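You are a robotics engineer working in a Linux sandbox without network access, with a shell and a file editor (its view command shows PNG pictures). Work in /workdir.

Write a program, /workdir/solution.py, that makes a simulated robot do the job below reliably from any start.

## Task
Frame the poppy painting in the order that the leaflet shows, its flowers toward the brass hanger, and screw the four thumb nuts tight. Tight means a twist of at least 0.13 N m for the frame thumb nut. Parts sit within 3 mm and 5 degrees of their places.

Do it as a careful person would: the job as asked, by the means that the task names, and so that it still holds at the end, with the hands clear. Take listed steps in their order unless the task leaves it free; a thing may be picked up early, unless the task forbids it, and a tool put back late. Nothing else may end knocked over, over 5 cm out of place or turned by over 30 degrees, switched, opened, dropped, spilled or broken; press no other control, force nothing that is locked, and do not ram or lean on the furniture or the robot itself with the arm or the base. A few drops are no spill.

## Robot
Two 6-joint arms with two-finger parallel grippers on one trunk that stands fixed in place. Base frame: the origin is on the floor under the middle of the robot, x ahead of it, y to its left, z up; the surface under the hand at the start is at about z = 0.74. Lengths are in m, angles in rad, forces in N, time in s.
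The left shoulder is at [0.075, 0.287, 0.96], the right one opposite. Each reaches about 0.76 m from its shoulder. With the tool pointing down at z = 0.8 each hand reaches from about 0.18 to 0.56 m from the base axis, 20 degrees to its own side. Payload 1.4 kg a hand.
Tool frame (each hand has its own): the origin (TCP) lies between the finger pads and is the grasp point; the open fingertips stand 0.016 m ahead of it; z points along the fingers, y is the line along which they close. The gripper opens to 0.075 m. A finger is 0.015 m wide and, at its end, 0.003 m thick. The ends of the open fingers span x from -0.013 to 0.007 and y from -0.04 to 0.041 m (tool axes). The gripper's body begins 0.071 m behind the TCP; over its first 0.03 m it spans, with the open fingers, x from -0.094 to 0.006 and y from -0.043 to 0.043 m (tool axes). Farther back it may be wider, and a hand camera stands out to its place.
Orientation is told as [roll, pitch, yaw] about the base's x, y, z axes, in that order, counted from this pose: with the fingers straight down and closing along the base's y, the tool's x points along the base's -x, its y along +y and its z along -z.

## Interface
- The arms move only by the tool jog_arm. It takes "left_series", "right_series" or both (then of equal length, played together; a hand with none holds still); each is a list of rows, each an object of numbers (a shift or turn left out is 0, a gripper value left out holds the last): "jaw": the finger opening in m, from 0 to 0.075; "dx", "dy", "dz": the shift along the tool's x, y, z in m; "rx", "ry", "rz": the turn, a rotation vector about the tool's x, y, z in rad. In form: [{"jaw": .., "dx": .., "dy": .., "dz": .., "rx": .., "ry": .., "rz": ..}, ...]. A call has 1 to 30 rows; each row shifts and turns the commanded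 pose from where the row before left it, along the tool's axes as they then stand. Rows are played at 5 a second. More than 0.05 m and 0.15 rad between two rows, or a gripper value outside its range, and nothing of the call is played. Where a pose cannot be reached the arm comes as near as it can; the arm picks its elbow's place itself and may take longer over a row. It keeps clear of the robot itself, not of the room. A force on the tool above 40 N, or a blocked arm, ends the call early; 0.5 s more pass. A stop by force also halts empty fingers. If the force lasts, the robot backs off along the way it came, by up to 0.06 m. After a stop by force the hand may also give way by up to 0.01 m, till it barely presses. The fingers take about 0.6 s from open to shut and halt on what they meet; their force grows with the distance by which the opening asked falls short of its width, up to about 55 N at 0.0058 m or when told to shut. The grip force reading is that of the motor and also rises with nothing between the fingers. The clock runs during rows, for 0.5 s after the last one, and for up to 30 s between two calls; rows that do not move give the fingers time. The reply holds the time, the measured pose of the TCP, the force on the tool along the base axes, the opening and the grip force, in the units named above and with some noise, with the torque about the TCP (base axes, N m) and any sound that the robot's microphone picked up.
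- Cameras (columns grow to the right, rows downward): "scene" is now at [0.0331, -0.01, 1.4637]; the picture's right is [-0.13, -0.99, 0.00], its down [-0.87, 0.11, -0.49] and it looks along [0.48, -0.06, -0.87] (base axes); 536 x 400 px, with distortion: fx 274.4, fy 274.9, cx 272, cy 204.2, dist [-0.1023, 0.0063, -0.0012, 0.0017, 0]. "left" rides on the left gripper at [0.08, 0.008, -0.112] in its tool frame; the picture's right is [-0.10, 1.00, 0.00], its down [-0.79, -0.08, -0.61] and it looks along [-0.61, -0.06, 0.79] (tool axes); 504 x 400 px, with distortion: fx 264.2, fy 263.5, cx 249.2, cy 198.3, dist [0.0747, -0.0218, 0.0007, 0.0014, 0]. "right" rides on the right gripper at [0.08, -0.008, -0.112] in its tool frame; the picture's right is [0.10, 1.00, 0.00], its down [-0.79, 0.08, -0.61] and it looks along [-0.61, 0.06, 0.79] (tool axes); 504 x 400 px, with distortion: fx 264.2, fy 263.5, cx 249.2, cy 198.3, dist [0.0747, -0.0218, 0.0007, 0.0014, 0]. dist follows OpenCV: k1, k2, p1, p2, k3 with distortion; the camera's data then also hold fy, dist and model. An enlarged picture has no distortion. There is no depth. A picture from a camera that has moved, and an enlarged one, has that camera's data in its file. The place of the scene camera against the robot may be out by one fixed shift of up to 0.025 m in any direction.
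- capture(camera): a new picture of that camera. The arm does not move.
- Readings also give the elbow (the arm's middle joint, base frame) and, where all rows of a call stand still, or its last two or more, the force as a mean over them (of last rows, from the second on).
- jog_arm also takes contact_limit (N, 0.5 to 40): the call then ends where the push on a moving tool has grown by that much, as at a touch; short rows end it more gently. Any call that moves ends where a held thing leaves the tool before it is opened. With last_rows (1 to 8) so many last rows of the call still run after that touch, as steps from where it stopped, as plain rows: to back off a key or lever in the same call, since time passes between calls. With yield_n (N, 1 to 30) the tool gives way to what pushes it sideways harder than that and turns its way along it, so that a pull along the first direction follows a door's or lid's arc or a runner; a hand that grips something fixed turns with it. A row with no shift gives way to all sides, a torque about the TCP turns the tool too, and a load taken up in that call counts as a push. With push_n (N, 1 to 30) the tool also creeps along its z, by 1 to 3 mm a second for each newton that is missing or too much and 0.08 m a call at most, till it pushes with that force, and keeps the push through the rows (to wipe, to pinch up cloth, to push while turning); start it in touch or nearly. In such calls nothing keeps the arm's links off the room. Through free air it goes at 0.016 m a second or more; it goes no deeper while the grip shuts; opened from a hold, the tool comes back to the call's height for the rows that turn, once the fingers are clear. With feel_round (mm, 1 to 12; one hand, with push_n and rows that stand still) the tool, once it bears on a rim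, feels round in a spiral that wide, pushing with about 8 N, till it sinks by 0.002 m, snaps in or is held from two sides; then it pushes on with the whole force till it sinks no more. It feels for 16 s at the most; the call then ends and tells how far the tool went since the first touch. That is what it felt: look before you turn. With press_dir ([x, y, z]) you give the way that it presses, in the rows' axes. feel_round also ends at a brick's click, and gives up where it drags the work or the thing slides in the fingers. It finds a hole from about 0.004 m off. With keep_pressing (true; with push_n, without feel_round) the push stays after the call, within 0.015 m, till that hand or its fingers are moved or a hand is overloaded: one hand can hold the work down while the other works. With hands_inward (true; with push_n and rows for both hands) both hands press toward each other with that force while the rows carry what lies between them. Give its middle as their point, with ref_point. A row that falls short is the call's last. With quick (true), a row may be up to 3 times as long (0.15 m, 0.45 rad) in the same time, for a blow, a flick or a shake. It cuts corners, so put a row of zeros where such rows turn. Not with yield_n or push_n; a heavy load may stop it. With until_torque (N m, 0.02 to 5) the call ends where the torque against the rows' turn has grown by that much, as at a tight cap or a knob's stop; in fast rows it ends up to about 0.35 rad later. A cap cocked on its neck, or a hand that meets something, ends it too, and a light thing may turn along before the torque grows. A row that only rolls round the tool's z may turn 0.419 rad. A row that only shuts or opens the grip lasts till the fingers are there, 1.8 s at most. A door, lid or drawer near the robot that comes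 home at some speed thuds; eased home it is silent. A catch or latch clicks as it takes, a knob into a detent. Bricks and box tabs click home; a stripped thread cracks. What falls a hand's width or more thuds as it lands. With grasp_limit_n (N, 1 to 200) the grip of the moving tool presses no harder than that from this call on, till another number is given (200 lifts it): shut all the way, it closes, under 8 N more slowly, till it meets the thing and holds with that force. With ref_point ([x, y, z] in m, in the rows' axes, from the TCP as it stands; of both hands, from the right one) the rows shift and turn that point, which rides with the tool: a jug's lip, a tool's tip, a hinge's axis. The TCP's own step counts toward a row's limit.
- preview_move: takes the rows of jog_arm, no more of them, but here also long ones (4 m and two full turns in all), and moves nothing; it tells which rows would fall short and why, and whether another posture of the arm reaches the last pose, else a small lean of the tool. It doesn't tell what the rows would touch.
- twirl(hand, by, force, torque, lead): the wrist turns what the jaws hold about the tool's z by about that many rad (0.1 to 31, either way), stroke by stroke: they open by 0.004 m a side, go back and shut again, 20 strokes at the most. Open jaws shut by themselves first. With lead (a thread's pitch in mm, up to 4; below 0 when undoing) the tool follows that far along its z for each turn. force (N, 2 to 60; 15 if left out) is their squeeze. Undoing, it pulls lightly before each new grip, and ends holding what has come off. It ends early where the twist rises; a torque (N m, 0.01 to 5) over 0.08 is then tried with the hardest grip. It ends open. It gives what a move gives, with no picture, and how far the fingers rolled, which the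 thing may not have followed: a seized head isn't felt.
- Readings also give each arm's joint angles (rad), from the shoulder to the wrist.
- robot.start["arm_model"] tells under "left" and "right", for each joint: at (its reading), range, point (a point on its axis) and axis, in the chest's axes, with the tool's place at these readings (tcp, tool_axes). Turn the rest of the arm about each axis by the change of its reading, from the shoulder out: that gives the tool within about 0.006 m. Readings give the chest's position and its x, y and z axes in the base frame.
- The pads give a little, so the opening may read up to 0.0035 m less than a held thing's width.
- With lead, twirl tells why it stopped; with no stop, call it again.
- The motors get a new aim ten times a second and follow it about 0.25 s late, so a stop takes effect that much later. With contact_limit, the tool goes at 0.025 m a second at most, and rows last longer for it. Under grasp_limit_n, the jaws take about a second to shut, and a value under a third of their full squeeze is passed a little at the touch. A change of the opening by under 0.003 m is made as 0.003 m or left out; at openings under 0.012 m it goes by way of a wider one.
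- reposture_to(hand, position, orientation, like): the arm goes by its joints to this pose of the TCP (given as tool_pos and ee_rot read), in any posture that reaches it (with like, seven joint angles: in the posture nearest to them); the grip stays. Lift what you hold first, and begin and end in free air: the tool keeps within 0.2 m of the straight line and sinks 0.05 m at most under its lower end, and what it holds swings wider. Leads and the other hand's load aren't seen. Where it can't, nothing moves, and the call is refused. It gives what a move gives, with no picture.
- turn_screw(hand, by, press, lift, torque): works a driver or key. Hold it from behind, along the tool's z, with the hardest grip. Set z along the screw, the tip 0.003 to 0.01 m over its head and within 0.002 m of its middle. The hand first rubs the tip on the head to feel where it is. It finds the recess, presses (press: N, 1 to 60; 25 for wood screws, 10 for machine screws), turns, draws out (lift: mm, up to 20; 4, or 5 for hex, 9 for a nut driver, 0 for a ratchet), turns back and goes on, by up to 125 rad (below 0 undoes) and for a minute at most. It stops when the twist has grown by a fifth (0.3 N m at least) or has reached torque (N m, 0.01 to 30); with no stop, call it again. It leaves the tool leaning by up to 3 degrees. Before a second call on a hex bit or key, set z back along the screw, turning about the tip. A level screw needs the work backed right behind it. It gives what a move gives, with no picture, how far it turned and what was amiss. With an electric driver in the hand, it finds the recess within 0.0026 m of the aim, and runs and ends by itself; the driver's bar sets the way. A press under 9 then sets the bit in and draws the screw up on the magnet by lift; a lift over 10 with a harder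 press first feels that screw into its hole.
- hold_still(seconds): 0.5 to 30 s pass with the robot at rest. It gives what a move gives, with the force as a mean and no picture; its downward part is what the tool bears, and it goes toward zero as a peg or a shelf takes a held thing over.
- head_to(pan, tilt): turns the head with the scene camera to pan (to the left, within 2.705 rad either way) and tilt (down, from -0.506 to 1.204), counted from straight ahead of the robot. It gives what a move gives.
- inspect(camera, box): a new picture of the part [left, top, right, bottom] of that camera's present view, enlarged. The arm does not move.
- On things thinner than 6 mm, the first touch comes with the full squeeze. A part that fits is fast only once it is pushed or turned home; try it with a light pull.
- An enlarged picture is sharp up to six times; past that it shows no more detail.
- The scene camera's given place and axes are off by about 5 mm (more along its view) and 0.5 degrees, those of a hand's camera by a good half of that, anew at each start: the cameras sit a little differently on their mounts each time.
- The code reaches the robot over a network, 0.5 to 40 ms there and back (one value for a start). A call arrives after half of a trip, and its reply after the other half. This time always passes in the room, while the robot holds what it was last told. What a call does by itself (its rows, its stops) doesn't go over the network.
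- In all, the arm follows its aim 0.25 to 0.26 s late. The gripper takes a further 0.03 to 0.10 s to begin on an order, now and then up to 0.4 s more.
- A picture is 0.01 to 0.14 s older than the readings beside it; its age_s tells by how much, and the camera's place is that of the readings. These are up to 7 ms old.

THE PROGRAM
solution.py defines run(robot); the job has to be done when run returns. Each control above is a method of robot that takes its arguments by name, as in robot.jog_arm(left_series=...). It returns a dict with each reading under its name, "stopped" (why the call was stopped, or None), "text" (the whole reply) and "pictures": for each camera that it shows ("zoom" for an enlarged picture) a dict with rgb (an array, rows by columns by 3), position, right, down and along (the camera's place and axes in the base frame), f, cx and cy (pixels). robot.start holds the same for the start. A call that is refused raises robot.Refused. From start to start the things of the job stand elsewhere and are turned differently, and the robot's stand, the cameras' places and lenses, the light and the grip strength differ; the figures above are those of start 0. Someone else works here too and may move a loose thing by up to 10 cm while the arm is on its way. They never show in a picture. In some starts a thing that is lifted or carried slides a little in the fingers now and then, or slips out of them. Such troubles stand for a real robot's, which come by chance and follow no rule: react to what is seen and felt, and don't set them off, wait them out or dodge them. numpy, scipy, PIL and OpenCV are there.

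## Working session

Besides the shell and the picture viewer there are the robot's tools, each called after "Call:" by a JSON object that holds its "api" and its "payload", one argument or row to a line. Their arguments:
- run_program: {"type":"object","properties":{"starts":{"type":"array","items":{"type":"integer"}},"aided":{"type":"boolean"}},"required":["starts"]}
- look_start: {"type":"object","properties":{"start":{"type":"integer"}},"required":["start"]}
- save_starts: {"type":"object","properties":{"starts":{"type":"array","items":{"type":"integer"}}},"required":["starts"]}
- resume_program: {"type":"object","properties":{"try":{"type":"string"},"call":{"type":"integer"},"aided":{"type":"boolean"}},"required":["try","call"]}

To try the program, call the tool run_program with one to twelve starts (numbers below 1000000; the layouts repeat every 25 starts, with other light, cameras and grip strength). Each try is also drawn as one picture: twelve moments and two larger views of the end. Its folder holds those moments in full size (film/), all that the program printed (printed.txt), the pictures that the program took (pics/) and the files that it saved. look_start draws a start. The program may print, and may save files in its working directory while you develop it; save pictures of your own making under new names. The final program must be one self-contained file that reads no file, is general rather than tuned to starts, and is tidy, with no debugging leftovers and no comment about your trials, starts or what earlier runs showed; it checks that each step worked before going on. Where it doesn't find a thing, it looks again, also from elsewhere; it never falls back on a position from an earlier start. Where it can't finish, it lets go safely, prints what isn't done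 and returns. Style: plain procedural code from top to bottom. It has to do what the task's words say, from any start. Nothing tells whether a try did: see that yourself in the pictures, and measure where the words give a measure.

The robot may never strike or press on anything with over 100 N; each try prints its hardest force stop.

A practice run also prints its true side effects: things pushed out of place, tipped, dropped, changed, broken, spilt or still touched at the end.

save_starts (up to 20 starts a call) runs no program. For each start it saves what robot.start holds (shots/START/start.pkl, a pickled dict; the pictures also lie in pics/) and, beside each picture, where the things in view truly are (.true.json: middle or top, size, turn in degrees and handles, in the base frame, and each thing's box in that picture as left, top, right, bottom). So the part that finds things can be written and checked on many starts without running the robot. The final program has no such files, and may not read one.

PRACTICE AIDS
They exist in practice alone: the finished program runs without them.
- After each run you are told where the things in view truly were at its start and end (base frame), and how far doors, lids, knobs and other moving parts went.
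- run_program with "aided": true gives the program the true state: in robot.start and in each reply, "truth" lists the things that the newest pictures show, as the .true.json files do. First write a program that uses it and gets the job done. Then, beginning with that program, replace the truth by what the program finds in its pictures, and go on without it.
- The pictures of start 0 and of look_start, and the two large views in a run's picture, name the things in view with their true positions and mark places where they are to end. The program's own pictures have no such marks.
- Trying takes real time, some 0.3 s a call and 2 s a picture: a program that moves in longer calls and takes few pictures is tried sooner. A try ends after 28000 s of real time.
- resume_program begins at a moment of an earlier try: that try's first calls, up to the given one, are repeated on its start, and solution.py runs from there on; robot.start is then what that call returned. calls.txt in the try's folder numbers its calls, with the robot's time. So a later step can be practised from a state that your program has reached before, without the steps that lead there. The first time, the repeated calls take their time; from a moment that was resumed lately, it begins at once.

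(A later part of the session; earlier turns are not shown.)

```bash
cd /workdir/dev && cat lay.py
```

```text
# ---------------------------------------------------------------- the layers

PINCHED = ('painting', 'pane')


def pickings(name):
    """For each hand, the grips that can pick a layer up where it lies, each with its ease and its angles."""
    T, things = W.parts[name]['T'], obstacles(LAYERS[:LAYERS.index(name) + 1])
    grips, picks = (pinch_grips(name), pinch_picks) if name in PINCHED else (border_grips(name), border_picks)
    return {hand: [(grip, *pick) for grip, *pick in zip(grips, *picks(hand, grips, T, things)) if pick[0] > 0]
            for hand in SIDE}


def choose(name, picks, B):
    """The easiest way to lay a layer into the back, if that stands at B. None if there is no way."""
    ways = []
    things = obstacles(LAYERS[:LAYERS.index(name) + 1] + ['back']) + [dict(W.parts['back'], T=B)]
    for hand, flip in itertools.product([hand for hand in picks if picks[hand]], (0, np.pi)[:1 + (name != 'painting')]):
        grips, seat = [pick[0] for pick in picks[hand]], flat(0, 0, SEAT[name], flip)
        if name in PINCHED:
            places = pinch_places(hand, grips, B @ seat, things)
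        else:
            places = border_picks(hand, grips, B @ flat(0, 0, WALL_H + 0.002, flip), things)
        for (grip, a, *pick), b, *place in zip(picks[hand], *places):
            awkward = grip.cost + (0.2 * (sum(pick) + place[0]) + 30 * place[2] - 0.45 if name in PINCHED else 0)
            if b > 0:
                ways.append(SimpleNamespace(hand=hand, grip=grip, seat=seat, pick=pick, place=place,
                                            score=min(a, b) - awkward + 0.03 * (hand == W.last)))
    return max(ways, key=lambda way: way.score, default=None)


def place_back():
    """If the hands cannot easily lay everything into the back where it stands, turn it and bring it nearer."""
    picks = {name: pickings(name) for name in LAYERS}

    def hardship(B, names=PINCHED):
        ways = [choose(name, picks[name], B) for name in names]
        return 1 - min(way.score if way else -2 for way in ways)

    def ending(poses):
        return 6 * np.maximum(np.maximum(*[reach_to(hand, poses[..., :3, 3]) for hand in SIDE]) - 0.56, 0)

    trail('WAYS', [round(float(hardship(W.parts['back']['T'], [name])), 2) for name in LAYERS])
    if hardship(W.parts['back']['T'], LAYERS) > 0.55:
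        slide_back(ending, lambda B: 3 * hardship(B))


def measure_load(hand, name, view=None):
    """See how a held part sits in the fingers: a pinched sheet by the scene camera, others by the hand's own."""
    carry_loads()
    pivot = inv(W.arms[hand].load[1])[:3, 3]
    if name in PINCHED:
        near = norm((place_of(name) - place_of('back'))[:2]) < 0.05
        view = enlarge('scene', np.vstack([apply(W.parts[n]['T'], corners_of(n)) for n in [name] + ['back'] * int(near)]), 0.08)
        if near:
            motion = align([view], [W.parts['back']], scenery(['back']), place_of('back'),
                           [0.003, 0.003, 1e-5, 1e-5, 1e-5, 0.01], (8, 5, 3, 2))[0]
            view['T'] = inv(motion) @ view['T']
        seen = refit(name, [view], [0.003, 0.003, 0.0003, 0.01, 0.01, 0.04], (14, 8, 5, 3, 2), pivot)
    else:
        seen = refit(name, [view or capture(hand)], [0.002, 0.002, 0.002, 0.03, 0.03, 0.02], (10, 6, 4, 3, 2), pivot)
    hold(hand, name)
    return seen


def take_by_border(hand, name, way):
    grip_border(hand, name, way.grip.T, way.grip.width, 200 if name == 'frame' else 15)
    rise(hand, 0.045, 0.008)
    measure_load(hand, name)


def pinch_path(grip, dips, jaws, tilts, count=11):
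    """Poses in a sheet's axes, and openings, with the lower finger under the sheet's edge; each goes from .. to."""
    rows = np.column_stack([np.linspace(*span, count) for span in (dips, jaws, tilts)])
    return np.array([under_edge(grip, *row) for row in rows]), rows[:, 1]


def take_by_pinch(hand, name, way):
    """Reach under a sheet's edge, nip it lightly, tip it up until it lies flat between the fingers and lift it."""
    arm, grip, (dip, tilt) = W.arms[hand], way.grip, way.pick

    def at(back, height=0.0):
        return shifted(W.parts[name]['T'] @ scoop(grip, dip, back), height * UP)

    use(hand)
    travel(hand, at(0.018, 0.04), PINCH_JAW)
    first_sight(hand, name)
    line(hand, at(0.022, 0.008), 0.008)
    take_up_miss(hand, 0.7)
    sight(hand, name)
    line(hand, at(0.016), 0.003)
    line(hand, at(0), 0.004)
    sight(hand, name)
    trail('scooped', miss_of(hand, at(0)) * 1000)
    T, nip = W.parts[name]['T'], OVERLAP * np.tan(dip) + THICK[name]
    through(hand, steps(intended(hand), T @ under_edge(grip, dip, nip), 0.0015), [PINCH_JAW, nip + 0.003], grasp_limit_n=5)
    set_jaw(hand, 0.0, 6)
    arm.taken = tool(hand)
    trail('nipped', arm.jaw, nip)
    poses = T @ pinch_path(grip, (dip, tilt), (nip, THICK[name]), (0.0, tilt))[0]
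    if through(hand, poses):
        line(hand, poses[-1], 0.005)
    set_jaw(hand, 0.0, 4, grasp_limit_n=30)
    trail('closed', arm.jaw)
    if arm.jaw < 0.0005:
        raise Setback(f'the fingers missed the {name}')
    arm.load = (name, inv(grip.T))
    rise(hand, 0.035, 0.01)
    measure_load(hand, name)
    trail('load', gap(np.eye(4), grip.T @ arm.load[1]) * 1000)


def holding_at(hand, T):
    """The tool's pose that puts the held part at a pose in the back's axes."""
    return W.parts['back']['T'] @ T @ inv(W.arms[hand].load[1])


def come_over(hand, name, T, point, back, near):
    """Bring the held part to a pose in the back's axes, until the cameras show a point of it near its goal."""
    arm = W.arms[hand]

    def near_enough():
        miss = miss_of(hand, holding_at(hand, T), apply(arm.load[1], point))
        trail('over', name, miss * 1000)
        return norm(miss[:3] * [1, 1, 0.4]) + 0.06 * abs(miss[5]) < near

    travel(hand, shifted(holding_at(hand, T), (STUD_H + 0.025 - apply(T, point)[2]) * UP))
    measure_load(hand, name, first_sight(hand, 'back'))
    settle(hand, lambda: holding_at(hand, T), W.parts['back']['T'][:3, :3] @ back, near_enough,
           lambda: measure_load(hand, name, sight(hand, 'back')), 6)


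def lay_in(hand, name, way):
    """Dip one corner of a sheet into the pocket, slide it to the side wall, push its edge to the far wall and let go."""
    arm, side = W.arms[hand], way.grip.side
    edge = edge_frame(side)
    tilt = way.place[0] if name in PINCHED else 0.008 / half_length(side)
    sign = -1 if (inv(edge) @ way.grip.T)[1, 0] > 0 else 1
    roll, low = sign * 0.005 / half_length(side + 1), max(SEAT[name] - 0.002, WALL_H - 0.008)
    corner = apply(edge, [2 * half_length(side), -sign * half_length(side + 1), 0])
    axes = (way.seat @ edge)[:3, :3] * [1, -sign, 1]

    def sheet(ahead, aside, height, tilt=tilt, roll=0.0):
        return shifted(way.seat @ tipped(side, tilt, roll), axes @ [ahead, aside, height - SEAT[name]])

    come_over(hand, name, sheet(-0.004, -0.003, WALL_H + 0.004, roll=roll), corner, axes @ [0, -0.002, 0.022], 0.002)
    mark(name + '_over')
    marks = [sheet(-0.004, -0.003, low, roll=roll), sheet(-0.004, 0.004, low, roll=roll), sheet(-0.003, 0.003, low),
             sheet(0.005, 0.002, low)]
    marks.append(sheet(0.005, 0.002, SEAT[name] - 0.0005) if name in PINCHED else sheet(0.005, 0.002, SEAT[name] + 0.003, 0))
    marks = [intended(hand)] + [holding_at(hand, T) for T in marks]
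    through(hand, [T for A, B in zip(marks, marks[1:]) for T in steps(A, B, 0.002) + [B]])
    true_pose(name)
    W.parts['back']['T'] = W.parts['back']['T'] @ pose(axes @ [0.003, 0.001, 0])
    held, arm.load = arm.load[1], None
    if name in PINCHED:
        poses, jaws = pinch_path(way.grip, (tilt, way.place[1]), (0.013, 0.02), (tilt, letting_go(name, side, way.place[2])))
        poses = W.parts['back']['T'] @ shifted(way.seat @ poses, 0.002 * axes[:, 0]) @ inv(held @ way.grip.T)
        set_jaw(hand, 0.013, 3)
        through(hand, poses[1:], jaws[1:])
        line(hand, poses[-1] @ pose([0, 0, -0.022]), 0.003)
    else:
        set_jaw(hand, way.grip.width + 0.007, 3)
    W.parts[name]['T'] = W.parts['back']['T'] @ way.seat
    rise(hand, 0.04)


def in_back(name, points):
    return apply(inv(W.parts['back']['T']) @ W.parts[name]['T'], points)


def lay_on(hand, name, way):
    """Lower the frame over the studs."""
    holes = SQUARE * [STUD_X, STUD_Y, 0]
    for _ in range(6):
        come_over(hand, name, shifted(way.seat, (STUD_H + 0.003 - WALL_H) * UP), np.zeros(3), 0.015 * UP, 0.0009)
        mark(name + '_over')
        rise(hand, STUD_H - 0.008 - in_back(name, holes)[:, 2].mean(), 0.002)
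        measure_load(hand, name, sight(hand, 'back'))
        trail('tops', in_back(name, holes)[:, 2] * 1000)
        true_pose(name)
        if in_back(name, holes)[:, 2].max() < STUD_H - 0.002:
            break
        rise(hand, 0.03, 0.006)
    else:
        raise Setback('the frame does not go over the studs')
    rise(hand, WALL_H - 0.001 - in_back(name, holes)[:, 2].mean(), 0.003)
    W.arms[hand].load = None
    set_jaw(hand, way.grip.width + 0.007, 3)
    W.parts[name]['T'] = W.parts['back']['T'] @ way.seat
    rise(hand, 0.05)


def viewpoint(hand, side):
    """A tool pose to the left or right of the line from the shoulder, from which the camera sees into the back."""
    arm, middle = W.arms[hand], place_of('back')
    aside, lean, short, up = np.array(list(itertools.product((0.3, 0.55, 0.8, 1.05), (-0.1, 0.1, 0.3, 0.5),
                                                             (-0.03, 0, 0.03, 0.06), (0.09, 0.12)))).T
    heading = bearing(hand, middle) + side * aside
    poses = pose(middle + np.column_stack([-short * np.cos(heading), -short * np.sin(heading), up]), tool_axes(heading, lean))
    rim = apply(W.parts['back']['T'], lattice((1, 0.5), (1, 0.5), (0, 1)) * [FRAME_X, FRAME_Y, 0] + WALL_H * UP)
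    blind = finger_mask(dict(arm.whole, T=arm.camera), np.eye(4), OPEN)
    uv = np.array([project(dict(arm.whole, T=T @ arm.camera), rim) for T in poses])
    shown = (in_view(arm.whole, uv, 5) & (sample(blind, uv) < 0.5)).mean(1)
    able = np.minimum(ease(hand, [(poses, OPEN, obstacles())]), 0.3)
    return poses[(3 * able + shown + 0.25 * aside - 0.3 * lean - 2 * up - short).argmax()]


def examine(hand, name):
    """Look into the back from two sides and find how the newest layer lies: in its seat, or on one wall or two."""
    views, thing = [], W.parts[name]
    lying = inv(W.parts['back']['T']) @ thing['T']
    for T in sorted([viewpoint(hand, side) for side in (1, -1)], key=lambda T: norm(gap(tool(hand), T)[3:])):
        travel(hand, T, OPEN)
        first_sight(hand, 'back')
        thing['T'] = W.parts['back']['T'] @ lying
        view = enlarge(hand, apply(W.parts['back']['T'], corners_of('back')))
        locate(hand, [view], ['back'])
        views.append(dict(view, T=inv(W.parts['back']['T']) @ tool(hand) @ W.arms[hand].camera))
    B, fits = W.parts['back']['T'], []
    views = [dict(view, T=B @ view['T']) for view in views]
    step = 0.006 if name == 'frame' else WALL_H - SEAT[name]
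    for i, j in itertools.product((0, 1, -1), repeat=2):
        share = 0.5 if i and j else 1.0
        guess = pose([0.002 * i, 0.002 * j, SEAT[name] + step * (0.75 if i and j else 0.5 * bool(i or j))],
                     turn(np.array([j / SHEET_Y, -i / SHEET_X, 0]) * step / 2 * share))
        guess = B @ guess @ flat(0, 0, 0, np.round(yaw_of(lying) / np.pi) * np.pi)
        fits.append(fit_part(dict(thing, T=guess), views, scenery([name]), [0.003, 0.003, 0.002, 0.03, 0.03, 0.03], (12, 7, 4, 2)))
    thing['T'], share, count = max(fits, key=lambda fit: fit[1] * fit[2])
    over, high = overhang(name)
    trail('SEAT', name, 'over', over.mean(1) * 1000, 'high', high.mean(1) * 1000, [round(float(f[1]), 2) for f in fits], share=share, count=count, views=views, things=([thing], scenery([name])))
    true_pose(name)
    if share < 0.35 or count < 60:
        raise Setback(f'the {name} is not in the back')
    return high.max() < max(0.5 * step, 0.0018)


def overhang(name):
    """For each side of the pocket, how far a sheet reaches over its wall and how high it lies there, at both ends."""
    ends = [apply(inv(edge_frame(side)), in_back(name, SQUARE * [SHEET_X, SHEET_Y, 0])) for side in range(4)]
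    ends = np.array([sorted(e[np.argsort(e[:, 0])[:2]].tolist(), key=lambda p: p[1]) for e in ends])
    return -ends[..., 0] - 0.001, ends[..., 2] - SEAT[name]


def nudge(name):
    """Push a sheet that lies on a wall into the pocket, through that wall's gap."""
    over, high = overhang(name)
    side = int((over.mean(1) + 0.3 * high.mean(1)).argmax())
    start = max(over[side].max(), 0) + 0.006
    poses, costs = pushes(side, 0.006 * np.sign(over[side, 1] - over[side, 0]), start)
    inward, things = edge_frame(side)[:3, 0], obstacles([name])
    stages = [(W.parts['back']['T'] @ shifted(poses, d), 0, things) for d in (0 * UP, (start + 0.003) * inward, 0.04 * UP)]
    scores = {hand: ease(hand, stages) - costs + 0.2 * (hand == W.last) for hand in SIDE}
    hand = max(scores, key=lambda hand: scores[hand].max())
    T = poses[scores[hand].argmax()]
    trail('NUDGE', name, hand, side, start, scores[hand].max())

    def at(ahead, height):
        return W.parts['back']['T'] @ shifted(T, ahead * inward + height * UP)

    use(hand)
    travel(hand, at(0, 0.04), 0.0)
    first_sight(hand, 'back')
    settle(hand, lambda: at(0, 0.012), 0.02 * UP, lambda: norm(miss_of(hand, at(0, 0.012))[:3]) < 0.002,
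           lambda: sight(hand, 'back'), 3)
    line(hand, at(0, 0), 0.004)
    line(hand, at(start + 0.003, 0), 0.002)
    line(hand, at(start - 0.005, 0), 0.003)
    rise(hand, 0.05)


def stack(name):
    """Lay one layer in its place and see that it lies there. From then on it counts as a part of the back."""
    if not any(arm.load for arm in W.arms.values()):
        W.way = choose(name, pickings(name), W.parts['back']['T'])
        if not W.way:
            raise Setback(f'no hand can bring the {name} to the back')
        trail('WAY', name, W.way.hand, W.way.score, W.way.grip.side, np.degrees(W.way.pick + W.way.place), W.way.grip.cost)
        (take_by_pinch if name in PINCHED else take_by_border)(W.way.hand, name, W.way)
    (lay_on if name == 'frame' else lay_in)(W.way.hand, name, W.way)
    mark(name + '_laid')
    for attempt in range(7):
        if examine(W.last, name):
            break
        if name == 'frame' or attempt == 6:
            raise Setback(f'the {name} does not lie flat')
        nudge(name)
    back, blocks = W.parts['back'], W.parts.pop(name)['blocks'] + SEAT[name] * np.r_[UP, UP, 0, 0]
    if name == 'frame':
        back['blocks'] = np.vstack([back['blocks'], blocks])
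    else:
        back['filling'] = back['filling'] + list(blocks)
    W.laid.append(name)
    mark(name)
```

```bash
cd /workdir/dev && cat nut.py aided.py trail.py exp21.py exp20.py exp22.py
```

```text
# ---------------------------------------------------------------- the nuts

NUT_JAW = 0.038
FRAME_TOP = WALL_H + FRAME_H
HEADINGS = np.radians(np.arange(-150, 151, 5))
LEANS = np.array([0.26, 0.38, 0.5, 0.62, 0.74, 0.86])


def nut_grips(headings, lean, low):
    """Tool poses, counted from the middle of what a nut stands on, with the fingertips low over it."""
    R = tool_axes(headings, lean)
    middle = np.array([-0.001, 0, TIP - (0.009 - low - 0.006 * np.sin(lean)) / np.cos(lean)])
    return pose(0.009 * UP - R @ middle, R)


def bearing(hand, point):
    return np.arctan2(*(point - shoulder(hand))[1::-1])


def stud(k, height=FRAME_TOP):
    return apply(W.parts['back']['T'], [CORNERS[k][0] * STUD_X, CORNERS[k][1] * STUD_Y, height])


def widest_stroke(hand, point, things):
    """The lean, and the first and last heading, of the longest turn that the hand can make round a point."""
    best = (0.0, 0.0, 0.0)
    headings = bearing(hand, point) + HEADINGS
    for lean in LEANS[:-1]:
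        able = ease(hand, [(shifted(nut_grips(headings, lean, 0.003), point), NUT_JAW, things)]) > 0.15
        ends = np.flatnonzero(np.diff(np.r_[0, able, 0])).reshape(-1, 2)
        for first, last in ends:
            if headings[last - 1] - headings[first] > best[1] - best[2] + 0.2:
                best = (lean, headings[last - 1], headings[first])
    return best


def see_held_nut(hand, view):
    """Find the hole of the held nut in an enlarged picture. Returns how clearly it shows."""
    name = W.arms[hand].load[0]
    carry_loads()
    T = W.parts[name]['T']
    view = enlarge(hand, view, apply(T, [[0.016 * i, 0.016 * j, NUT_H] for i, j in CORNERS]), 0)
    hole, contrast = find_disc(view, T @ pose(NUT_H * UP), HOLE_R, 0.006)
    W.parts[name]['T'] = shifted(T, hole - apply(T, NUT_H * UP))
    trail('held nut', (hole - apply(T, NUT_H * UP)) * 1000, contrast=contrast, views=[view], things=([W.parts[name]], []))
    hold(hand, name)
    return contrast


def take_nut(hand, name, heading, lean):
    arm = W.arms[hand]

    def over(height=0.018):
        return shifted(nut_grips(heading, lean, 0.002), W.parts[name]['T'][:3, 3] + height * UP)

    def look():
        view = capture(hand)
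        locate(hand, [view])
        view = enlarge(hand, hand_views(hand, [view])[0], W.parts[name]['T'][:3, 3] + 0.03 * np.array([[1, 1, 0], [-1, -1, 0], [1, -1, 0]]))
        refit(name, [view], [0.004, 0.004, 0, 0, 0, 0], (24, 12, 6, 3))

    travel(hand, over(0.06), NUT_JAW)
    view = capture(hand)
    locate(hand, [view], wide=0.06, study=True)
    refit(name, hand_views(hand, [view]), [0.006, 0.006, 0, 0, 0, 0], (12, 8, 5, 3))
    settle(hand, over, 0.02 * UP, lambda: norm(miss_of(hand, over())[:2]) < 0.0015, look, 3)
    line(hand, shifted(intended(hand), (over(0)[2, 3] - tool(hand)[2, 3]) * UP), 0.004)
    look()
    trail('at nut', miss_of(hand, over(0)) * 1000)
    set_jaw(hand, 0.0, 6, grasp_limit_n=25)
    held = inv(tool(hand)) @ W.parts[name]['T']
    arm.load = (name, shifted(held, [0, -held[1, 3], 0]))
    trail('jaw', arm.jaw, held[:3, 3] * 1000)
    line(hand, over(0.05), 0.012)
    see_held_nut(hand, capture(hand))
    return abs(arm.jaw - 2 * NUT_R) < 0.003


def put_nut(hand, name, k, heading, lean):
    """Touch the frame with the held nut to learn its height, then slip it over a stud. Returns whether it went on."""
    arm, R = W.arms[hand], tool_axes(heading, lean)
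    beside = W.parts['back']['T'][:3, :3] @ [-0.03 * CORNERS[k][0], -0.003 * CORNERS[k][1], 0]
    offset = np.zeros(3)

    def over(height, aside=0.0):
        return pose(stud(k, height) + offset + aside - R @ arm.load[1][:3, 3], R)

    def foot():
        """The height of the nut's foot. Under pressure the links take up a sixth of what the readings fall short."""
        return W.parts[name]['T'][2, 3] - TABLE + (tool(hand)[2, 3] - intended(hand)[2, 3]) / 6

    def look():
        view = capture(hand)
        near = enlarge(hand, view, stud(k) + 0.03 * np.array([[1, 1, 0], [-1, -1, 0], [1, -1, 0]]), 0)
        locate(hand, [view], ['back', 'frame'], level=True)
        return hand_views(hand, [near])[0]

    travel(hand, over(STUD_H + 0.025, beside))
    view = capture(hand)
    locate(hand, [view], wide=0.06, study=True)
    see_held_nut(hand, hand_views(hand, [view])[0])
    line(hand, over(FRAME_TOP + 0.012, beside), 0.008)
    take_up_miss(hand)
    line(hand, over(FRAME_TOP - 0.007, beside), 0.003)
    trail('touch', (foot() - FRAME_TOP) * 1000, (tool(hand)[2, 3] - intended(hand)[2, 3]) * 1000, arm.force); true_of('nut', stud(k))
    arm.fix = pose((FRAME_TOP - foot()) * UP) @ arm.fix
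    line(hand, over(STUD_H + 0.015, beside), 0.008)
    see_held_nut(hand, capture(hand))
    for attempt in range(8):
        def near_enough():
            miss = miss_of(hand, over(STUD_H + 0.013), arm.load[1][:3, 3])
            trail('over stud', miss * 1000)
            return norm(miss[:2]) < 0.0007

        def find_stud():
            view = look()
            shift, score = find_pin(view, stud(k), STUD_R, STUD_H - FRAME_TOP, 0.007)
            trail('pin', shift * 1000, score=score, views=[view], things=([dict(W.parts['back'], T=shifted(W.parts['back']['T'], shift))], [W.parts['frame']]))
            if score > 0.3:
                offset[:] = shift

        settle(hand, lambda: over(STUD_H + 0.013), 0.014 * UP, near_enough, find_stud, 5)
        true_of('nut', stud(k))
        line(hand, shifted(intended(hand), -(foot() - STUD_H + 0.011) * UP), 0.003)
        look()
        trail('on stud', (foot() - STUD_H) * 1000, (W.parts[name]['T'][:3, 3] - stud(k, STUD_H) - offset) * 1000, arm.force); true_of('nut', stud(k)); true_of('back')
        if foot() < STUD_H - 0.003:
            return True
        line(hand, shifted(intended(hand), 0.025 * UP), 0.008)
    return False


def see_assembly(hand):
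    """Follow the stacked parts in a hand's picture."""
    view = capture(hand)
    names = ['back'] + LAYERS + list(W.mounted)
    B = W.parts['back']['T']
    motion, share, count, _ = align([view], [W.parts[n] for n in names], scenery(names), B[:3, 3],
                                    [0.004, 0.004, 0.001, 0.004, 0.004, 0.03], (10, 6, 3, 2))
    trail('assembly', gap(B, motion @ B) * 1000, share=share, views=[view], things=([dict(W.parts[n], T=motion @ W.parts[n]['T']) for n in names], []))
    level = flat(*(motion @ B)[:2, 3], TABLE, yaw_of(motion @ B))
    for n in names:
        W.parts[n]['T'] = level @ inv(B) @ W.parts[n]['T']
    W.arms[hand].fix = level @ inv(motion @ B) @ W.arms[hand].fix
    return hand_views(hand, [view])[0]

KIND={'frame back':'back','poppy painting':'painting','red window mount':'red','cream window mount':'cream','gilt slip':'gilt','acrylic pane':'pane','walnut frame':'frame','frame thumb nut':'nut'}
PARK={'left':pose([0.21,0.35,1.0],tool_axes(0.3,0.25)),'right':pose([0.19,-0.47,1.0],tool_axes(-0.9,0.25))}
def park(h):
    if hasattr(W,'room'): travel(h,PARK[h],OPEN)
    else: swing(h,inverse(h,PARK[h])[0],OPEN)
def box(T,*b): return {'kind':'box','T':T,'blocks':np.array([block(*b,'unsure')]),'rods':np.zeros((0,6))}
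def make_room():
    P=W.parts
    ymax=max(0.43,max(apply(P[n]['T'],[[i*a,j*b,0] for i,j in CORNERS])[:,1].max() for n,a,b in (('frame',.096,.076),('pane',.075,.055)))+0.02)
    x=np.mean([P[n]['T'][0,3] for n in ('back','frame','painting')])+0.16
    W.room=[box(pose(),-0.3,0.17,-0.43,0.43,0.7,0.90),box(pose(),-0.3,1,ymax,1,0.7,1.5),box(pose([x,0,0.74],ry(0.45)),0,0.1,-0.25,0.21,0,0.3)]
def check_truth(name):
    r=W.robot.capture(camera='scene'); d={KIND.get(t['name']):t for t in r.get('truth') or []}
    if name in d and 'back' in d:
        t,b=d[name],d['back']; B=flat(*b['centre'][:2],0.74,np.radians(b['yaw']))@pose([0,-0.012,0])
        trail('TRUE',name,t['centre'],'yaw',t['yaw'],'tilt',t['tilt'],t['foot_top_z'],'in back',apply(inv(B),t['centre'])*1000,'back',b['centre'],b['yaw'])
    elif name in d: t=d[name]; trail('TRUE',name,t['centre'],'yaw',t['yaw'],'tilt',t['tilt'],t['foot_top_z'])
def aided_start(robot,hands=('right',)):
    W.robot=robot=Spy(robot)
    W.arms={h:new_arm(robot.start,h) for h in SIDE}
    for h in SIDE: park(h)
    r=robot.capture(camera='scene'); W.scene=view_of(r['pictures']['scene']); k=0
    for t in r['truth']:
        if t['name'] in KIND:
            kind=name=KIND[t['name']]; T=flat(t['centre'][0],t['centre'][1],0.754 if kind in THICK else 0.74,np.radians(t['yaw']))
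            if kind=='back': T=T@pose([0,-0.012,0])
            if kind=='nut': name=f'nut{k}'; k+=1
            W.parts[name]=part(kind,T)
            if kind in THICK: W.parts[name+' rest']=part('rest',shifted(T,[0,0,-0.014]))
    vs=[enlarge('scene',W.scene,np.array([[0.45,y+.22,.75],[0.45,y-.22,.75]]),0) for y in (0.3,-0.15)]
    mv=[t for t in scenery() if t['kind']!='rest']; ot=[t for t in scenery() if t['kind']=='rest']
    def mv_cam(M):
        W.scene['T']=inv(M)@W.scene['T']
        for v in vs: v['T']=W.scene['T']
    C=W.scene['T'][:3,3]
    mv_cam(best_motion(vs[1],mv,ot,C,lattice((.03,.003),(.03,.003),(.03,.01),(0,1),(0,1),(0,1)),4)[0])
    for it in range(2):
        mv_cam(align(vs,mv,ot,C,[.03]*3+[.01]*3,(14,8,5,3) if it==0 else (3,2))[0])
        for n,t in W.parts.items():
            if t['kind']!='rest': t['T']=align(vs,[t],scenery([n]),t['T'][:3,3],[.003,.003,1e-6,1e-6,1e-6,.02],(5,3,2))[0]@t['T']
    for h in hands:
        s=SIDE[h]; views=[]; qs=[]
        for x,y,hd,lean,roll in [(0.40,0.2,0,0.2,0),(0.42,0.08,-0.9,0.55,0.0),(0.34,0.12,0.2,0.1,-0.9),(0.48,0.2,0.1,0.6,0.6)]:
            T=pose([x,y*s,0.90],tool_axes(hd*s,lean,roll*s)); swing(h,inverse(h,T)[0],OPEN); set_jaw(h,OPEN,1)
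            views.append(capture(h)); a=W.arms[h]; qs.append((a.q.copy(),a.slack))
        find_fingertips(h,views); a=W.arms[h]
        now=(a.q,a.slack)
        for i,(v,(a.q,a.slack)) in enumerate(zip(views,qs)):
            a.fix=np.eye(4); locate(h,[dict(v,blind=finger_mask(dict(v,T=a.camera),np.eye(4),a.jaw))],wide=0.16 if i==0 else 0.09,study=True)
        trail('model',np.degrees(a.model[:6]),a.model[6:]*1000)
        if h!=hands[-1]: park(h)
    make_room()
def goto(h,T,jaw=None):
    q,m=joints_for(h,T); trail('goto',h,T[:3,3]*1000,margin=m); W.arms[h].fix=np.eye(4); swing(h,joints_for(h,T)[0],jaw)
def refind(name,views,spread=(.004,.004,1e-5,1e-5,1e-5,.02),reaches=(8,5,3,2)):
    t=W.parts[name]; M,share,count,cov=align(views,[t],scenery([name]),t['T'][:3,3],spread,reaches)
    d=gap(t['T'],M@t['T']); t['T']=M@t['T']; trail('refind',name,d*1000,share=share,count=count,views=views,things=([t],scenery([name])))
def say(tag,r): trail(tag,'\n    '+r['text'].replace('\n','\n    '))
def true_of(name,near=None):
    r=W.robot.capture(camera='scene'); out=[t for t in r['truth'] if name in t['name']]
    if near is not None: out=sorted(out,key=lambda t:norm(np.array(t['centre'][:2])-near[:2]))[:1]
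    for t in out: trail('TRUE',t['name'],t['centre'],'yaw',t.get('yaw'),'tilt',t.get('tilt'),t.get('foot_top_z'))
    return out
def raw_start(robot):
    W.robot=Spy(robot); return W.robot
def brief(tag,r,h='right'):
    keep=[l for l in r['text'].split('\n') if not any(k in l for k in ('left_' if h=='right' else 'right_','chest','head pan','elbow','joint angles','joints allow','mean force'))]
    trail(tag,' | '.join(keep).replace(h+'_',''))
def zoom(h,box,tag=''):
    p=W.robot.inspect(camera=h,box=box)['pictures']['zoom']; trail('zoom'+tag,views=[view_of(p)])

import pickle, time
_T=dict(n=0,t0=time.time(),log=open('trail.txt','w'))
np.set_printoptions(precision=2,suppress=True,linewidth=220)
def _draw(view,things,others):
    im=np.clip(view['rgb'],0,255).astype(np.uint8)[:,:,::-1].copy()
    if view['blind'] is not None:
        cs,_=cv2.findContours((view['blind']>0).astype(np.uint8),cv2.RETR_LIST,cv2.CHAIN_APPROX_NONE); cv2.drawContours(im,cs,-1,(255,128,0),1)
    if things:
        X,n,step=outline(view,things,others)
        if len(X):
            f,st,us=find_edges(view,X,n,step,3)
            for uv,a,b,c in zip(project(view,X),f,st,us):
                if c: cv2.circle(im,tuple(np.round(uv*16).astype(int).tolist()),14,(0,255,0) if b>0.2 and abs(a)<0.9*max(1,view['f'][0]/900) else (0,0,255),-1,cv2.LINE_AA,4)
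    return im
def trail(tag,*a,views=None,things=None,**k):
    s=f"[{_T.get('calls',0)} {_T.get('clock',0):.0f}s {time.time()-_T['t0']:.0f}r] {tag} "+' '.join(str(x) for x in a)+' '+' '.join(f'{n}={round(float(v),4) if isinstance(v,(float,np.floating)) else v}' for n,v in k.items())
    if views is not None:
        _T['n']+=1; s+=f" pic={_T['n']}"
        ims=[_draw(v,*(things or ([],[]))) for v in views]; H=max(i.shape[0] for i in ims)
        pickle.dump((tag,a,[dict(v,rgb=cv2.imencode('.jpg',np.clip(v['rgb'],0,255).astype(np.uint8),[cv2.IMWRITE_JPEG_QUALITY,98,cv2.IMWRITE_JPEG_SAMPLING_FACTOR,cv2.IMWRITE_JPEG_SAMPLING_FACTOR_444])[1],blind=None if v['blind'] is None else np.packbits(v['blind']>0)) for v in views],things,{h:(tool(h),m.jaw) for h,m in W.arms.items()}),open(f"v{_T['n']:03d}.pkl",'wb'))
        cv2.imwrite(f"v{_T['n']:03d}.jpg",np.hstack([cv2.copyMakeBorder(i,0,H-i.shape[0],0,0,0) for i in ims]))
    _T['log'].write(s+'\n'); _T['log'].flush()
class Spy:
    def __init__(s,r): s._r=r; s.start=r.start; s.Refused=r.Refused
    def __getattr__(s,n):
        f=getattr(s._r,n)
        def call(**k):
            r=f(**k); _T['calls']=_T.get('calls',0)+1; _T['clock']=r.get('clock',_T.get('clock',0)); _T['last']=r if 'right_moment' in r else _T.get('last')
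            if n in('capture','inspect'):
                for c,p in r.get('pictures',{}).items(): p['src']=(_T['calls'],k.get('camera'),n)
            if r.get('truth') is not None: _T['truth']=r['truth']
            if 'sound' in r['text'] or 'heard' in r['text']: trail('SOUND',[l for l in r['text'].split('\n') if 'sound' in l or 'heard' in l])
            return r
        return call
_view_of=view_of
def view_of(p): return dict(_view_of(p),src=p.get('src'))
def truth(*names):
    for t in _T.get('truth',[]):
        if any(n in t['name'] for n in names): trail('TRUE',t['name'],t['centre'],t['yaw'],'tilt',t['tilt'],t['foot_top_z'])
def snap(tag,X,half=0.08,hand=None):
    cam=hand or 'scene'
    v=capture(hand) if hand else W.scene
    z=enlarge(cam,v,np.array(X)+np.array([[half,half,0],[-half,-half,0],[half,-half,0],[-half,half,0]]))
    trail('snap',tag,views=[v,z] if hand else [z])

def mark(tag):
    d={k:v for k,v in vars(W).items() if k!='robot'}
    pickle.dump((d,_T.get('calls',0)),open(f"mark_{tag}.pkl",'wb')); trail('MARK',tag,'call',_T.get('calls',0))
def unmark(robot,run,tag):
    import glob
    d,_T['calls']=pickle.load(open(glob.glob(f'/workdir/runs/{run}*/mark_{tag}.pkl')[0],'rb')); vars(W).update(d); W.robot=Spy(robot); return W.robot
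def run(robot):
    unmark(robot,'026_start24','on'); keep=(W.parts,W.arms['right'].fix)
    robot=unmark(robot,'026_start24','s9'); h='right'; a=W.arms[h]; W.parts,a.fix=keep
    n,k=list(W.mounted.items())[0]
    lean,hi,lo=0.26,2.399,-1.44
    C=stud(k)+0.003*UP
    def at(hd): return shifted(nut_grips(np.array(hd),lean,0.003),C)
    def arc(p,q,step): return at(np.linspace(p,q,int(abs(p-q)/step)+2)[1:])
    whole=capture(h)
    def look(hd):
        top=apply(tool(h)@inv(nut_grips(hd,lean,0.003)),(NUT_H-0.003)*UP)
        v=enlarge(h,hand_views(h,[whole])[0],top+np.array([[0.022*i,0.022*j,0] for i,j in CORNERS]),0)
        p,c=find_nut(v,top,0.014); p,c=find_nut(v,p,0.004)
        P=inv(tool(h)); tip=apply(tool(h),[[0.006,s*0.02,TIP] for s in (1,-1)])
        trail('look',hd,'nut',p*1000,'in tool',apply(P,p)*1000,'tips over frame',(tip[:,2]-p[2]+NUT_H)*1000,'miss',miss_of(h,at(np.array(hd)))[:3]*1000,a.force,c=c,views=[v],things=([part('nut',pose(p-NUT_H*UP))],[]))
        C[:]=p-NUT_H*UP
    def state(tag):
        r=_T['last']; true_of('zzz'); tr=_T['truth']
        nut=min([t for t in tr if 'nut' in t['name']],key=lambda t:norm(np.array(t['centre'][:2])-C[:2])); b=[t for t in tr if 'back' in t['name']][0]
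        trail(tag,np.array(r['right_moment']),a.force,a.jaw,r['right_grip_force'],(a.aim-a.q)*1000,'nut',nut['yaw'],nut['centre'],'back',b['yaw'],b['centre'])
    through(h,arc(lo,1.0,0.2),NUT_JAW,quick=True); look(1.0)
    through(h,arc(1.0,1.4,0.1)); through(h,arc(1.4,1.0,0.1)); take_up_miss(h); look(1.0)
    through(h,arc(1.0,1.4,0.1)); through(h,arc(1.4,1.0,0.1)); look(1.0); state('open'); mark('centred')
    set_jaw(h,0.0,7,grasp_limit_n=200); state('shut'); now=1.0; mark('shut')
    for j in range(12):
        through(h,arc(now,now-0.04,0.021)); now-=0.04; state('TURN %.2f'%now)
    set_jaw(h,NUT_JAW,3); state('open'); look(now)
def run(robot):
    robot=unmark(robot,'023_start24','stack'); h='right'; a=W.arms[h]; W.mounted={}; W.last=h
    nuts=[n for n in W.parts if n.startswith('nut')]
    n=min(nuts,key=lambda n:norm(W.parts[n]['T'][:2,3]-shoulder(h)[:2])); p=W.parts[n]['T'][:3,3].copy()
    k=int(np.argmin([norm((stud(k)-shoulder(h))[:2]) for k in range(4)]))
    trail('HELD',take_nut(h,n,bearing(h,p),0.26)); mark('nut')
    ok=put_nut(h,n,k,bearing(h,stud(k)),0.26); trail('ON',ok)
    if not ok: return
    set_jaw(h,NUT_JAW,3,grasp_limit_n=6); a.load=None; W.mounted[n]=k; W.parts[n]['T']=pose(stud(k,0.04)); mark('on')
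    lean,hi,lo=widest_stroke(h,stud(k),obstacles(['back',n]+LAYERS)); trail('range',lean,hi,lo); now=bearing(h,stud(k))
    def arc(p,q,step): return shifted(nut_grips(np.linspace(p,q,int(abs(p-q)/step)+2)[1:],lean,0.003),stud(k))
    for s in range(16):
        through(h,arc(now,hi,0.36),NUT_JAW,quick=True)
        v=see_assembly(h); z=enlarge(h,v,stud(k)+0.02*np.array([[1,1,0],[-1,-1,0],[1,-1,1]]),0)
        refit(n,[z],[0.0005,0.0005,0.002,0,0,0],(12,6,3)); trail('nut z',(W.parts[n]['T'][:3,3]-stud(k))*1000)
        G=arc(hi,hi,1)[0]; trail('err',miss_of(h,G)*1000)
        set_jaw(h,0.0,5); w=a.jaw; gf=_T['last']['right_grip_force']
        through(h,arc(hi,lo,0.3),quick=True); r=_T['last']; now=lo
        trail('STROKE',s,np.array(r['right_moment']),a.force,w,a.jaw,gf,r['right_grip_force'],miss_of(h,arc(lo,lo,1)[0])*1000)
        set_jaw(h,NUT_JAW,2)
        t=true_of('nut',stud(k)); true_of('back'); mark(f's{s}')
        if t and t[0]['foot_top_z'][0]<0.7755 and s>12: break
def run(robot):
    W.robot=robot=Spy(robot)
    W.arms={h:new_arm(robot.start,h) for h in SIDE}
    for h in SIDE: park(h)
    robot.head_to(pan=-0.1,tilt=1.04)
    r=robot.capture(camera='scene'); W.scene=view_of(r['pictures']['scene'])
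    vs=[enlarge('scene',W.scene,np.array([[x+.18*i,y+.19*j,.75] for i,j in CORNERS]),0) for x in (0.34,0.66) for y in (0.29,-0.08,-0.45)]
    pickle.dump(dict(truth=r['truth'],views=[dict(v,rgb=v['rgb'].astype(np.uint8)) for v in [W.scene]+vs]),open('survey.pkl','wb'))
```

```bash
cd /workdir && ls runs | tail -40; grep -E "STROKE|nut z|err |range|TRUE|ON|HELD|touch|on stud|over stud|pin|held nut|jaw" runs/026_start24/trail.txt | cut -c1-230 | head -110
```

```text
008_start5
009_start1
010_start24
011_start24
012_start24
013_start24
014_start24
015_start24
016_start24
016_start7
017_start21
018_start24
019_start24
020_start21
020_start30
021_start24
021_start5
022_start24
023_start13
023_start21
023_start24
023_start5
024_start46
024_start49
025_start24
026_start24
027_start24
028_start24
029_start24
030_start24
031_start52
031_start57
031_start60
031_start61
031_start65
031_start66
031_start69
031_start70
031_start71
031_start73
[271 331s 11r] jaw 0.0201 [ 0.62  0.62 19.49] 
[274 333s 13r] held nut [ 0.32  0.26 -0.  ] contrast=2.1683 pic=9
[274 333s 13r] HELD True 
[277 337s 18r] held nut [-0.04  0.01  0.  ] contrast=2.2539 pic=11
[279 341s 21r] touch -3.822048337094531 2.7136709279999005 [-0.9 -0.6  4. ] 
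[280 341s 21r] TRUE frame thumb nut [0.42, -0.08, 0.782] yaw 2.0 tilt 1 [0.775, 0.789] 
[283 342s 24r] held nut [ 0.25  0.1  -0.  ] contrast=2.3114 pic=12
[286 345s 27r] pin [2.7 2.  0. ] score=0.9014 pic=14
[286 345s 27r] over stud [ 1.4   1.76 -1.12  2.57 -0.25  1.7 ] 
[289 348s 31r] pin [2.6 1.2 0. ] score=0.8982 pic=16
[289 348s 31r] over stud [ 0.67 -0.01  0.29 -2.85  4.69  0.03] 
[290 348s 31r] TRUE frame thumb nut [0.419, -0.108, 0.805] yaw 2.0 tilt 1 [0.799, 0.812] 
[293 351s 35r] on stud 0.1932051995079606 [-0.87  0.74 -1.41] [ 2.  -0.2  7.7] 
[294 351s 35r] TRUE frame thumb nut [0.419, -0.108, 0.792] yaw 2.0 tilt 1 [0.785, 0.798] 
[295 351s 36r] TRUE frame back [0.496, -0.021, 0.763] yaw -89.0 tilt 0 [0.74, 0.785] 
[299 355s 40r] pin [2.8 1.9 0. ] score=0.9 pic=19
[299 355s 40r] over stud [ 0.07 -0.17 -1.1   6.58 -3.96  3.21] 
[300 355s 40r] TRUE frame thumb nut [0.42, -0.108, 0.807] yaw 2.0 tilt 1 [0.8, 0.813] 
[303 357s 44r] on stud 0.14589467707883802 [-2.76 -5.45 -1.45] [1.2 0.2 7.4] 
[304 357s 44r] TRUE frame thumb nut [0.419, -0.108, 0.792] yaw 2.0 tilt 1 [0.785, 0.799] 
[305 357s 45r] TRUE frame back [0.496, -0.021, 0.763] yaw -89.0 tilt 0 [0.74, 0.785] 
[309 361s 49r] pin [ 0.9 -3.7  0. ] score=0.8621 pic=22
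[309 361s 49r] over stud [-2.38 -5.43  0.18 -1.21  2.17 -3.02] 
[312 364s 53r] pin [ 1.  -4.3  0. ] score=0.8826 pic=24
[312 364s 53r] over stud [ 1.22 -1.44  0.03  1.55  0.28  1.5 ] 
[315 368s 56r] pin [ 1.  -4.1  0. ] score=0.8852 pic=26
[315 368s 56r] over stud [-0.35 -0.51  0.13  1.4   0.21  1.46] 
[316 368s 57r] TRUE frame thumb nut [0.42, -0.108, 0.805] yaw 2.0 tilt 1 [0.799, 0.812] 
[319 370s 60r] on stud 0.12653581041283807 [-0.09 -0.04 -1.46] [-0.1  0.5  8.8] 
[320 370s 61r] TRUE frame thumb nut [0.42, -0.108, 0.792] yaw 2.0 tilt 1 [0.785, 0.799] 
[321 370s 61r] TRUE frame back [0.496, -0.021, 0.763] yaw -89.0 tilt 0 [0.74, 0.785] 
[325 374s 66r] pin [ 0.6 -3.9  0. ] score=0.8736 pic=29
[325 374s 66r] over stud [ 0.78  1.48  0.49 -2.8  -2.83 -0.76] 
[328 377s 70r] pin [ 0.8 -3.8  0. ] score=0.8737 pic=31
[328 377s 70r] over stud [ 0.14 -0.11 -1.47 -4.64  6.22 -1.29] 
[329 377s 70r] TRUE frame thumb nut [0.42, -0.108, 0.807] yaw 2.0 tilt 1 [0.8, 0.813] 
[332 380s 74r] on stud 0.07828345341760051 [-0.37  0.14 -1.51] [-1.3 -2.   9. ] 
[333 380s 75r] TRUE frame thumb nut [0.42, -0.108, 0.792] yaw 2.0 tilt 1 [0.785, 0.798] 
[334 380s 75r] TRUE frame back [0.496, -0.021, 0.763] yaw -89.0 tilt 0 [0.74, 0.785] 
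[338 384s 79r] pin [ 1.  -4.1  0. ] score=0.8736 pic=34
[338 384s 79r] over stud [-0.4  -0.82  0.05  7.84 -6.87  1.25] 
[341 387s 83r] pin [ 0.7 -4.1  0. ] score=0.8822 pic=36
[341 387s 83r] over stud [ 0.21 -0.45  0.48 -5.1   0.49 -0.01] 
[342 387s 83r] TRUE frame thumb nut [0.42, -0.108, 0.805] yaw 2.0 tilt 1 [0.798, 0.812] 
[345 389s 87r] on stud -0.16897611667755774 [ 0.13  0.47 -1.72] [0.9 0.3 8.5] 
[346 389s 87r] TRUE frame thumb nut [0.42, -0.108, 0.792] yaw 2.0 tilt 1 [0.785, 0.798] 
[347 389s 88r] TRUE frame back [0.496, -0.021, 0.763] yaw -89.0 tilt 0 [0.74, 0.785] 
[351 393s 92r] pin [ 0.9 -4.   0. ] score=0.8806 pic=39
[351 393s 92r] over stud [ 0.24  0.7   1.03  3.91  1.22 -1.79] 
[354 397s 96r] pin [ 0.9 -4.   0. ] score=0.8766 pic=41
[354 397s 96r] over stud [-0.27  0.09 -0.44 -2.65 -0.6   0.45] 
[355 397s 96r] TRUE frame thumb nut [0.42, -0.108, 0.806] yaw 2.0 tilt 1 [0.799, 0.813] 
[358 399s 100r] on stud 0.2072013551738111 [ 0.02  0.36 -1.39] [2.5 0.4 9.2] 
[359 399s 101r] TRUE frame thumb nut [0.42, -0.108, 0.792] yaw 2.0 tilt 1 [0.785, 0.798] 
[360 399s 101r] TRUE frame back [0.496, -0.021, 0.763] yaw -89.0 tilt 0 [0.74, 0.785] 
[364 403s 106r] pin [ 1.  -4.2  0. ] score=0.8763 pic=44
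[364 403s 106r] over stud [ 0.76 -0.54  0.13  0.44 -2.44 -2.99] 
[367 406s 109r] pin [ 0.9 -4.   0. ] score=0.8822 pic=46
[367 406s 109r] over stud [0.75 0.57 0.76 0.15 2.96 2.5 ] 
[370 410s 112r] pin [ 1.1 -3.7  0. ] score=0.875 pic=48
[370 410s 112r] over stud [-1.29 -0.11 -0.62 -2.03  3.11  2.  ] 
[373 413s 116r] pin [ 0.9 -4.   0. ] score=0.8779 pic=50
[373 413s 116r] over stud [ 0.58 -0.59  0.42  2.27 -3.77  0.27] 
[376 416s 119r] pin [ 0.9 -4.3  0. ] score=0.8805 pic=52
[376 416s 119r] over stud [ 0.08 -0.44 -0.43 -3.35  1.15 -1.5 ] 
[377 416s 120r] TRUE frame thumb nut [0.419, -0.108, 0.805] yaw 2.0 tilt 1 [0.799, 0.812] 
[380 418s 123r] on stud -0.1384585190957882 [-1.08  0.57 -1.69] [1.2 0.5 8.4] 
[381 418s 124r] TRUE frame thumb nut [0.419, -0.108, 0.792] yaw 2.0 tilt 1 [0.785, 0.798] 
[382 418s 124r] TRUE frame back [0.496, -0.021, 0.763] yaw -89.0 tilt 0 [0.74, 0.785] 
[386 423s 129r] pin [ 0.5 -4.   0. ] score=0.8812 pic=55
[386 423s 129r] over stud [ 0.2  -0.36 -0.15  0.18  2.84 -0.51] 
[387 423s 129r] TRUE frame thumb nut [0.42, -0.108, 0.806] yaw 2.0 tilt 1 [0.799, 0.812] 
[390 425s 133r] on stud -5.911303652580149 [ 0.81  1.02 -6.64] [0.5 0.8 5.5] 
[391 425s 134r] TRUE frame thumb nut [0.421, -0.107, 0.787] yaw 2.0 tilt 0 [0.78, 0.793] 
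[392 425s 134r] TRUE frame back [0.496, -0.021, 0.763] yaw -89.0 tilt 0 [0.74, 0.785] 
[392 425s 134r] ON True 
[393 427s 135r] range 0.26 2.3990304797967505 -1.4406938745907742 
[396 428s 138r] nut z [-1.03  0.75  4.77] 
[396 428s 138r] err [-3.92 -3.93  3.73 13.06 -1.69 -0.04] 
[398 435s 148r] STROKE 0 [ 0.01 -0.09  0.09] [-5.7 -4.2 -1.2] 0.0216 0.0214 7.1 6.6 [ 0.06 -1.08  3.76 -5.63 -0.97 -0.83] 
[400 436s 149r] TRUE frame thumb nut [0.421, -0.106, 0.786] yaw 144.0 tilt 0 [0.78, 0.793] 
[401 436s 149r] TRUE frame back [0.497, -0.02, 0.763] yaw -89.0 tilt 0 [0.74, 0.785] 
[404 439s 152r] nut z [-0.39  0.27  5.37] 
[404 439s 152r] err [-2.4   4.12 -1.34 13.9  -3.42 -0.12] 
[406 445s 161r] STROKE 1 [-0.06 -0.11  0.09] [-4.  -3.5 -0.7] 0.0214 0.0202 7.6 4.4 [-0.83 -0.05  0.44  2.81  3.03 -1.57] 
[408 446s 163r] TRUE frame thumb nut [0.421, -0.106, 0.786] yaw -59.0 tilt 0 [0.779, 0.792] 
[409 446s 163r] TRUE frame back [0.496, -0.02, 0.763] yaw -89.0 tilt 0 [0.74, 0.785] 
[412 449s 167r] nut z [-0.21  0.15  5.82] 
[412 449s 167r] err [-0.43  0.27  0.33  6.02 -5.49 -0.48] 
[414 455s 176r] STROKE 2 [-0.04 -0.09  0.09] [-1.5 -3.3 -0.8] 0.0207 0.0206 8.0 7.5 [-1.47  1.2   0.94  6.94  3.75 -3.66] 
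[416 456s 178r] TRUE frame thumb nut [0.421, -0.106, 0.785] yaw 79.0 tilt 0 [0.779, 0.792] 
[417 456s 178r] TRUE frame back [0.496, -0.02, 0.763] yaw -89.0 tilt 0 [0.74, 0.785] 
[420 459s 183r] nut z [-0.47 -0.01  6.31] 
[420 459s 183r] err [ 1.46  2.17  0.75  7.24 -3.96  3.44] 
[422 466s 194r] STROKE 3 [-0.03 -0.06  0.08] [-5.8 -4.8  1.3] 0.0211 0.0211 6.9 6.3 [-0.28  1.56  1.01  5.06  0.52 -3.82] 
[424 467s 196r] TRUE frame thumb nut [0.42, -0.106, 0.785] yaw -142.0 tilt 0 [0.778, 0.791] 
[425 467s 196r] TRUE frame back [0.496, -0.02, 0.763] yaw -89.0 tilt 0 [0.74, 0.785] 
[428 470s 204r] nut z [-0.96 -0.14  6.42] 
[428 470s 204r] err [-0.13  4.02  0.26 14.27 -5.73  3.32] 
[430 476s 215r] STROKE 4 [-0.05 -0.02  0.1 ] [-0.5 -1.2 -0.3] 0.0214 0.0214 7.7 6.8 [ 0.28 -0.9   0.81 -2.28  0.91 -3.01] 
[432 477s 218r] TRUE frame thumb nut [0.42, -0.106, 0.784] yaw -3.0 tilt 0 [0.778, 0.791] 
[433 477s 219r] TRUE frame back [0.496, -0.02, 0.763] yaw -89.0 tilt 0 [0.74, 0.785] 
[436 480s 226r] nut z [-1.02 -0.21  7.05] 
[436 480s 226r] err [-0.23  2.58 -0.05 10.38 -3.2   3.92] 
[438 486s 238r] STROKE 5 [-0.02 -0.04  0.05] [-3.2 -2.9  0.8] 0.0216 0.0216 6.5 6.0 [ 0.8  -0.44 -0.03  1.08 -0.77 -1.56] 
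[440 487s 239r] TRUE frame thumb nut [0.419, -0.106, 0.784] yaw 136.0 tilt 0 [0.777, 0.79] 
[441 487s 240r] TRUE frame back [0.496, -0.02, 0.763] yaw -90.0 tilt 0 [0.74, 0.785] 
[444 490s 247r] nut z [-1.06 -0.2   7.38] 
[444 490s 247r] err [-0.13  2.61 -0.45  9.79  1.01  3.53] 
[446 496s 261r] STROKE 6 [-0.04 -0.05  0.07] [-5.6 -4.   1.6] 0.0218 0.0218 6.9 7.2 [ 1.16 -1.17 -0.04 -2.26 -5.54 -9.34] 
```

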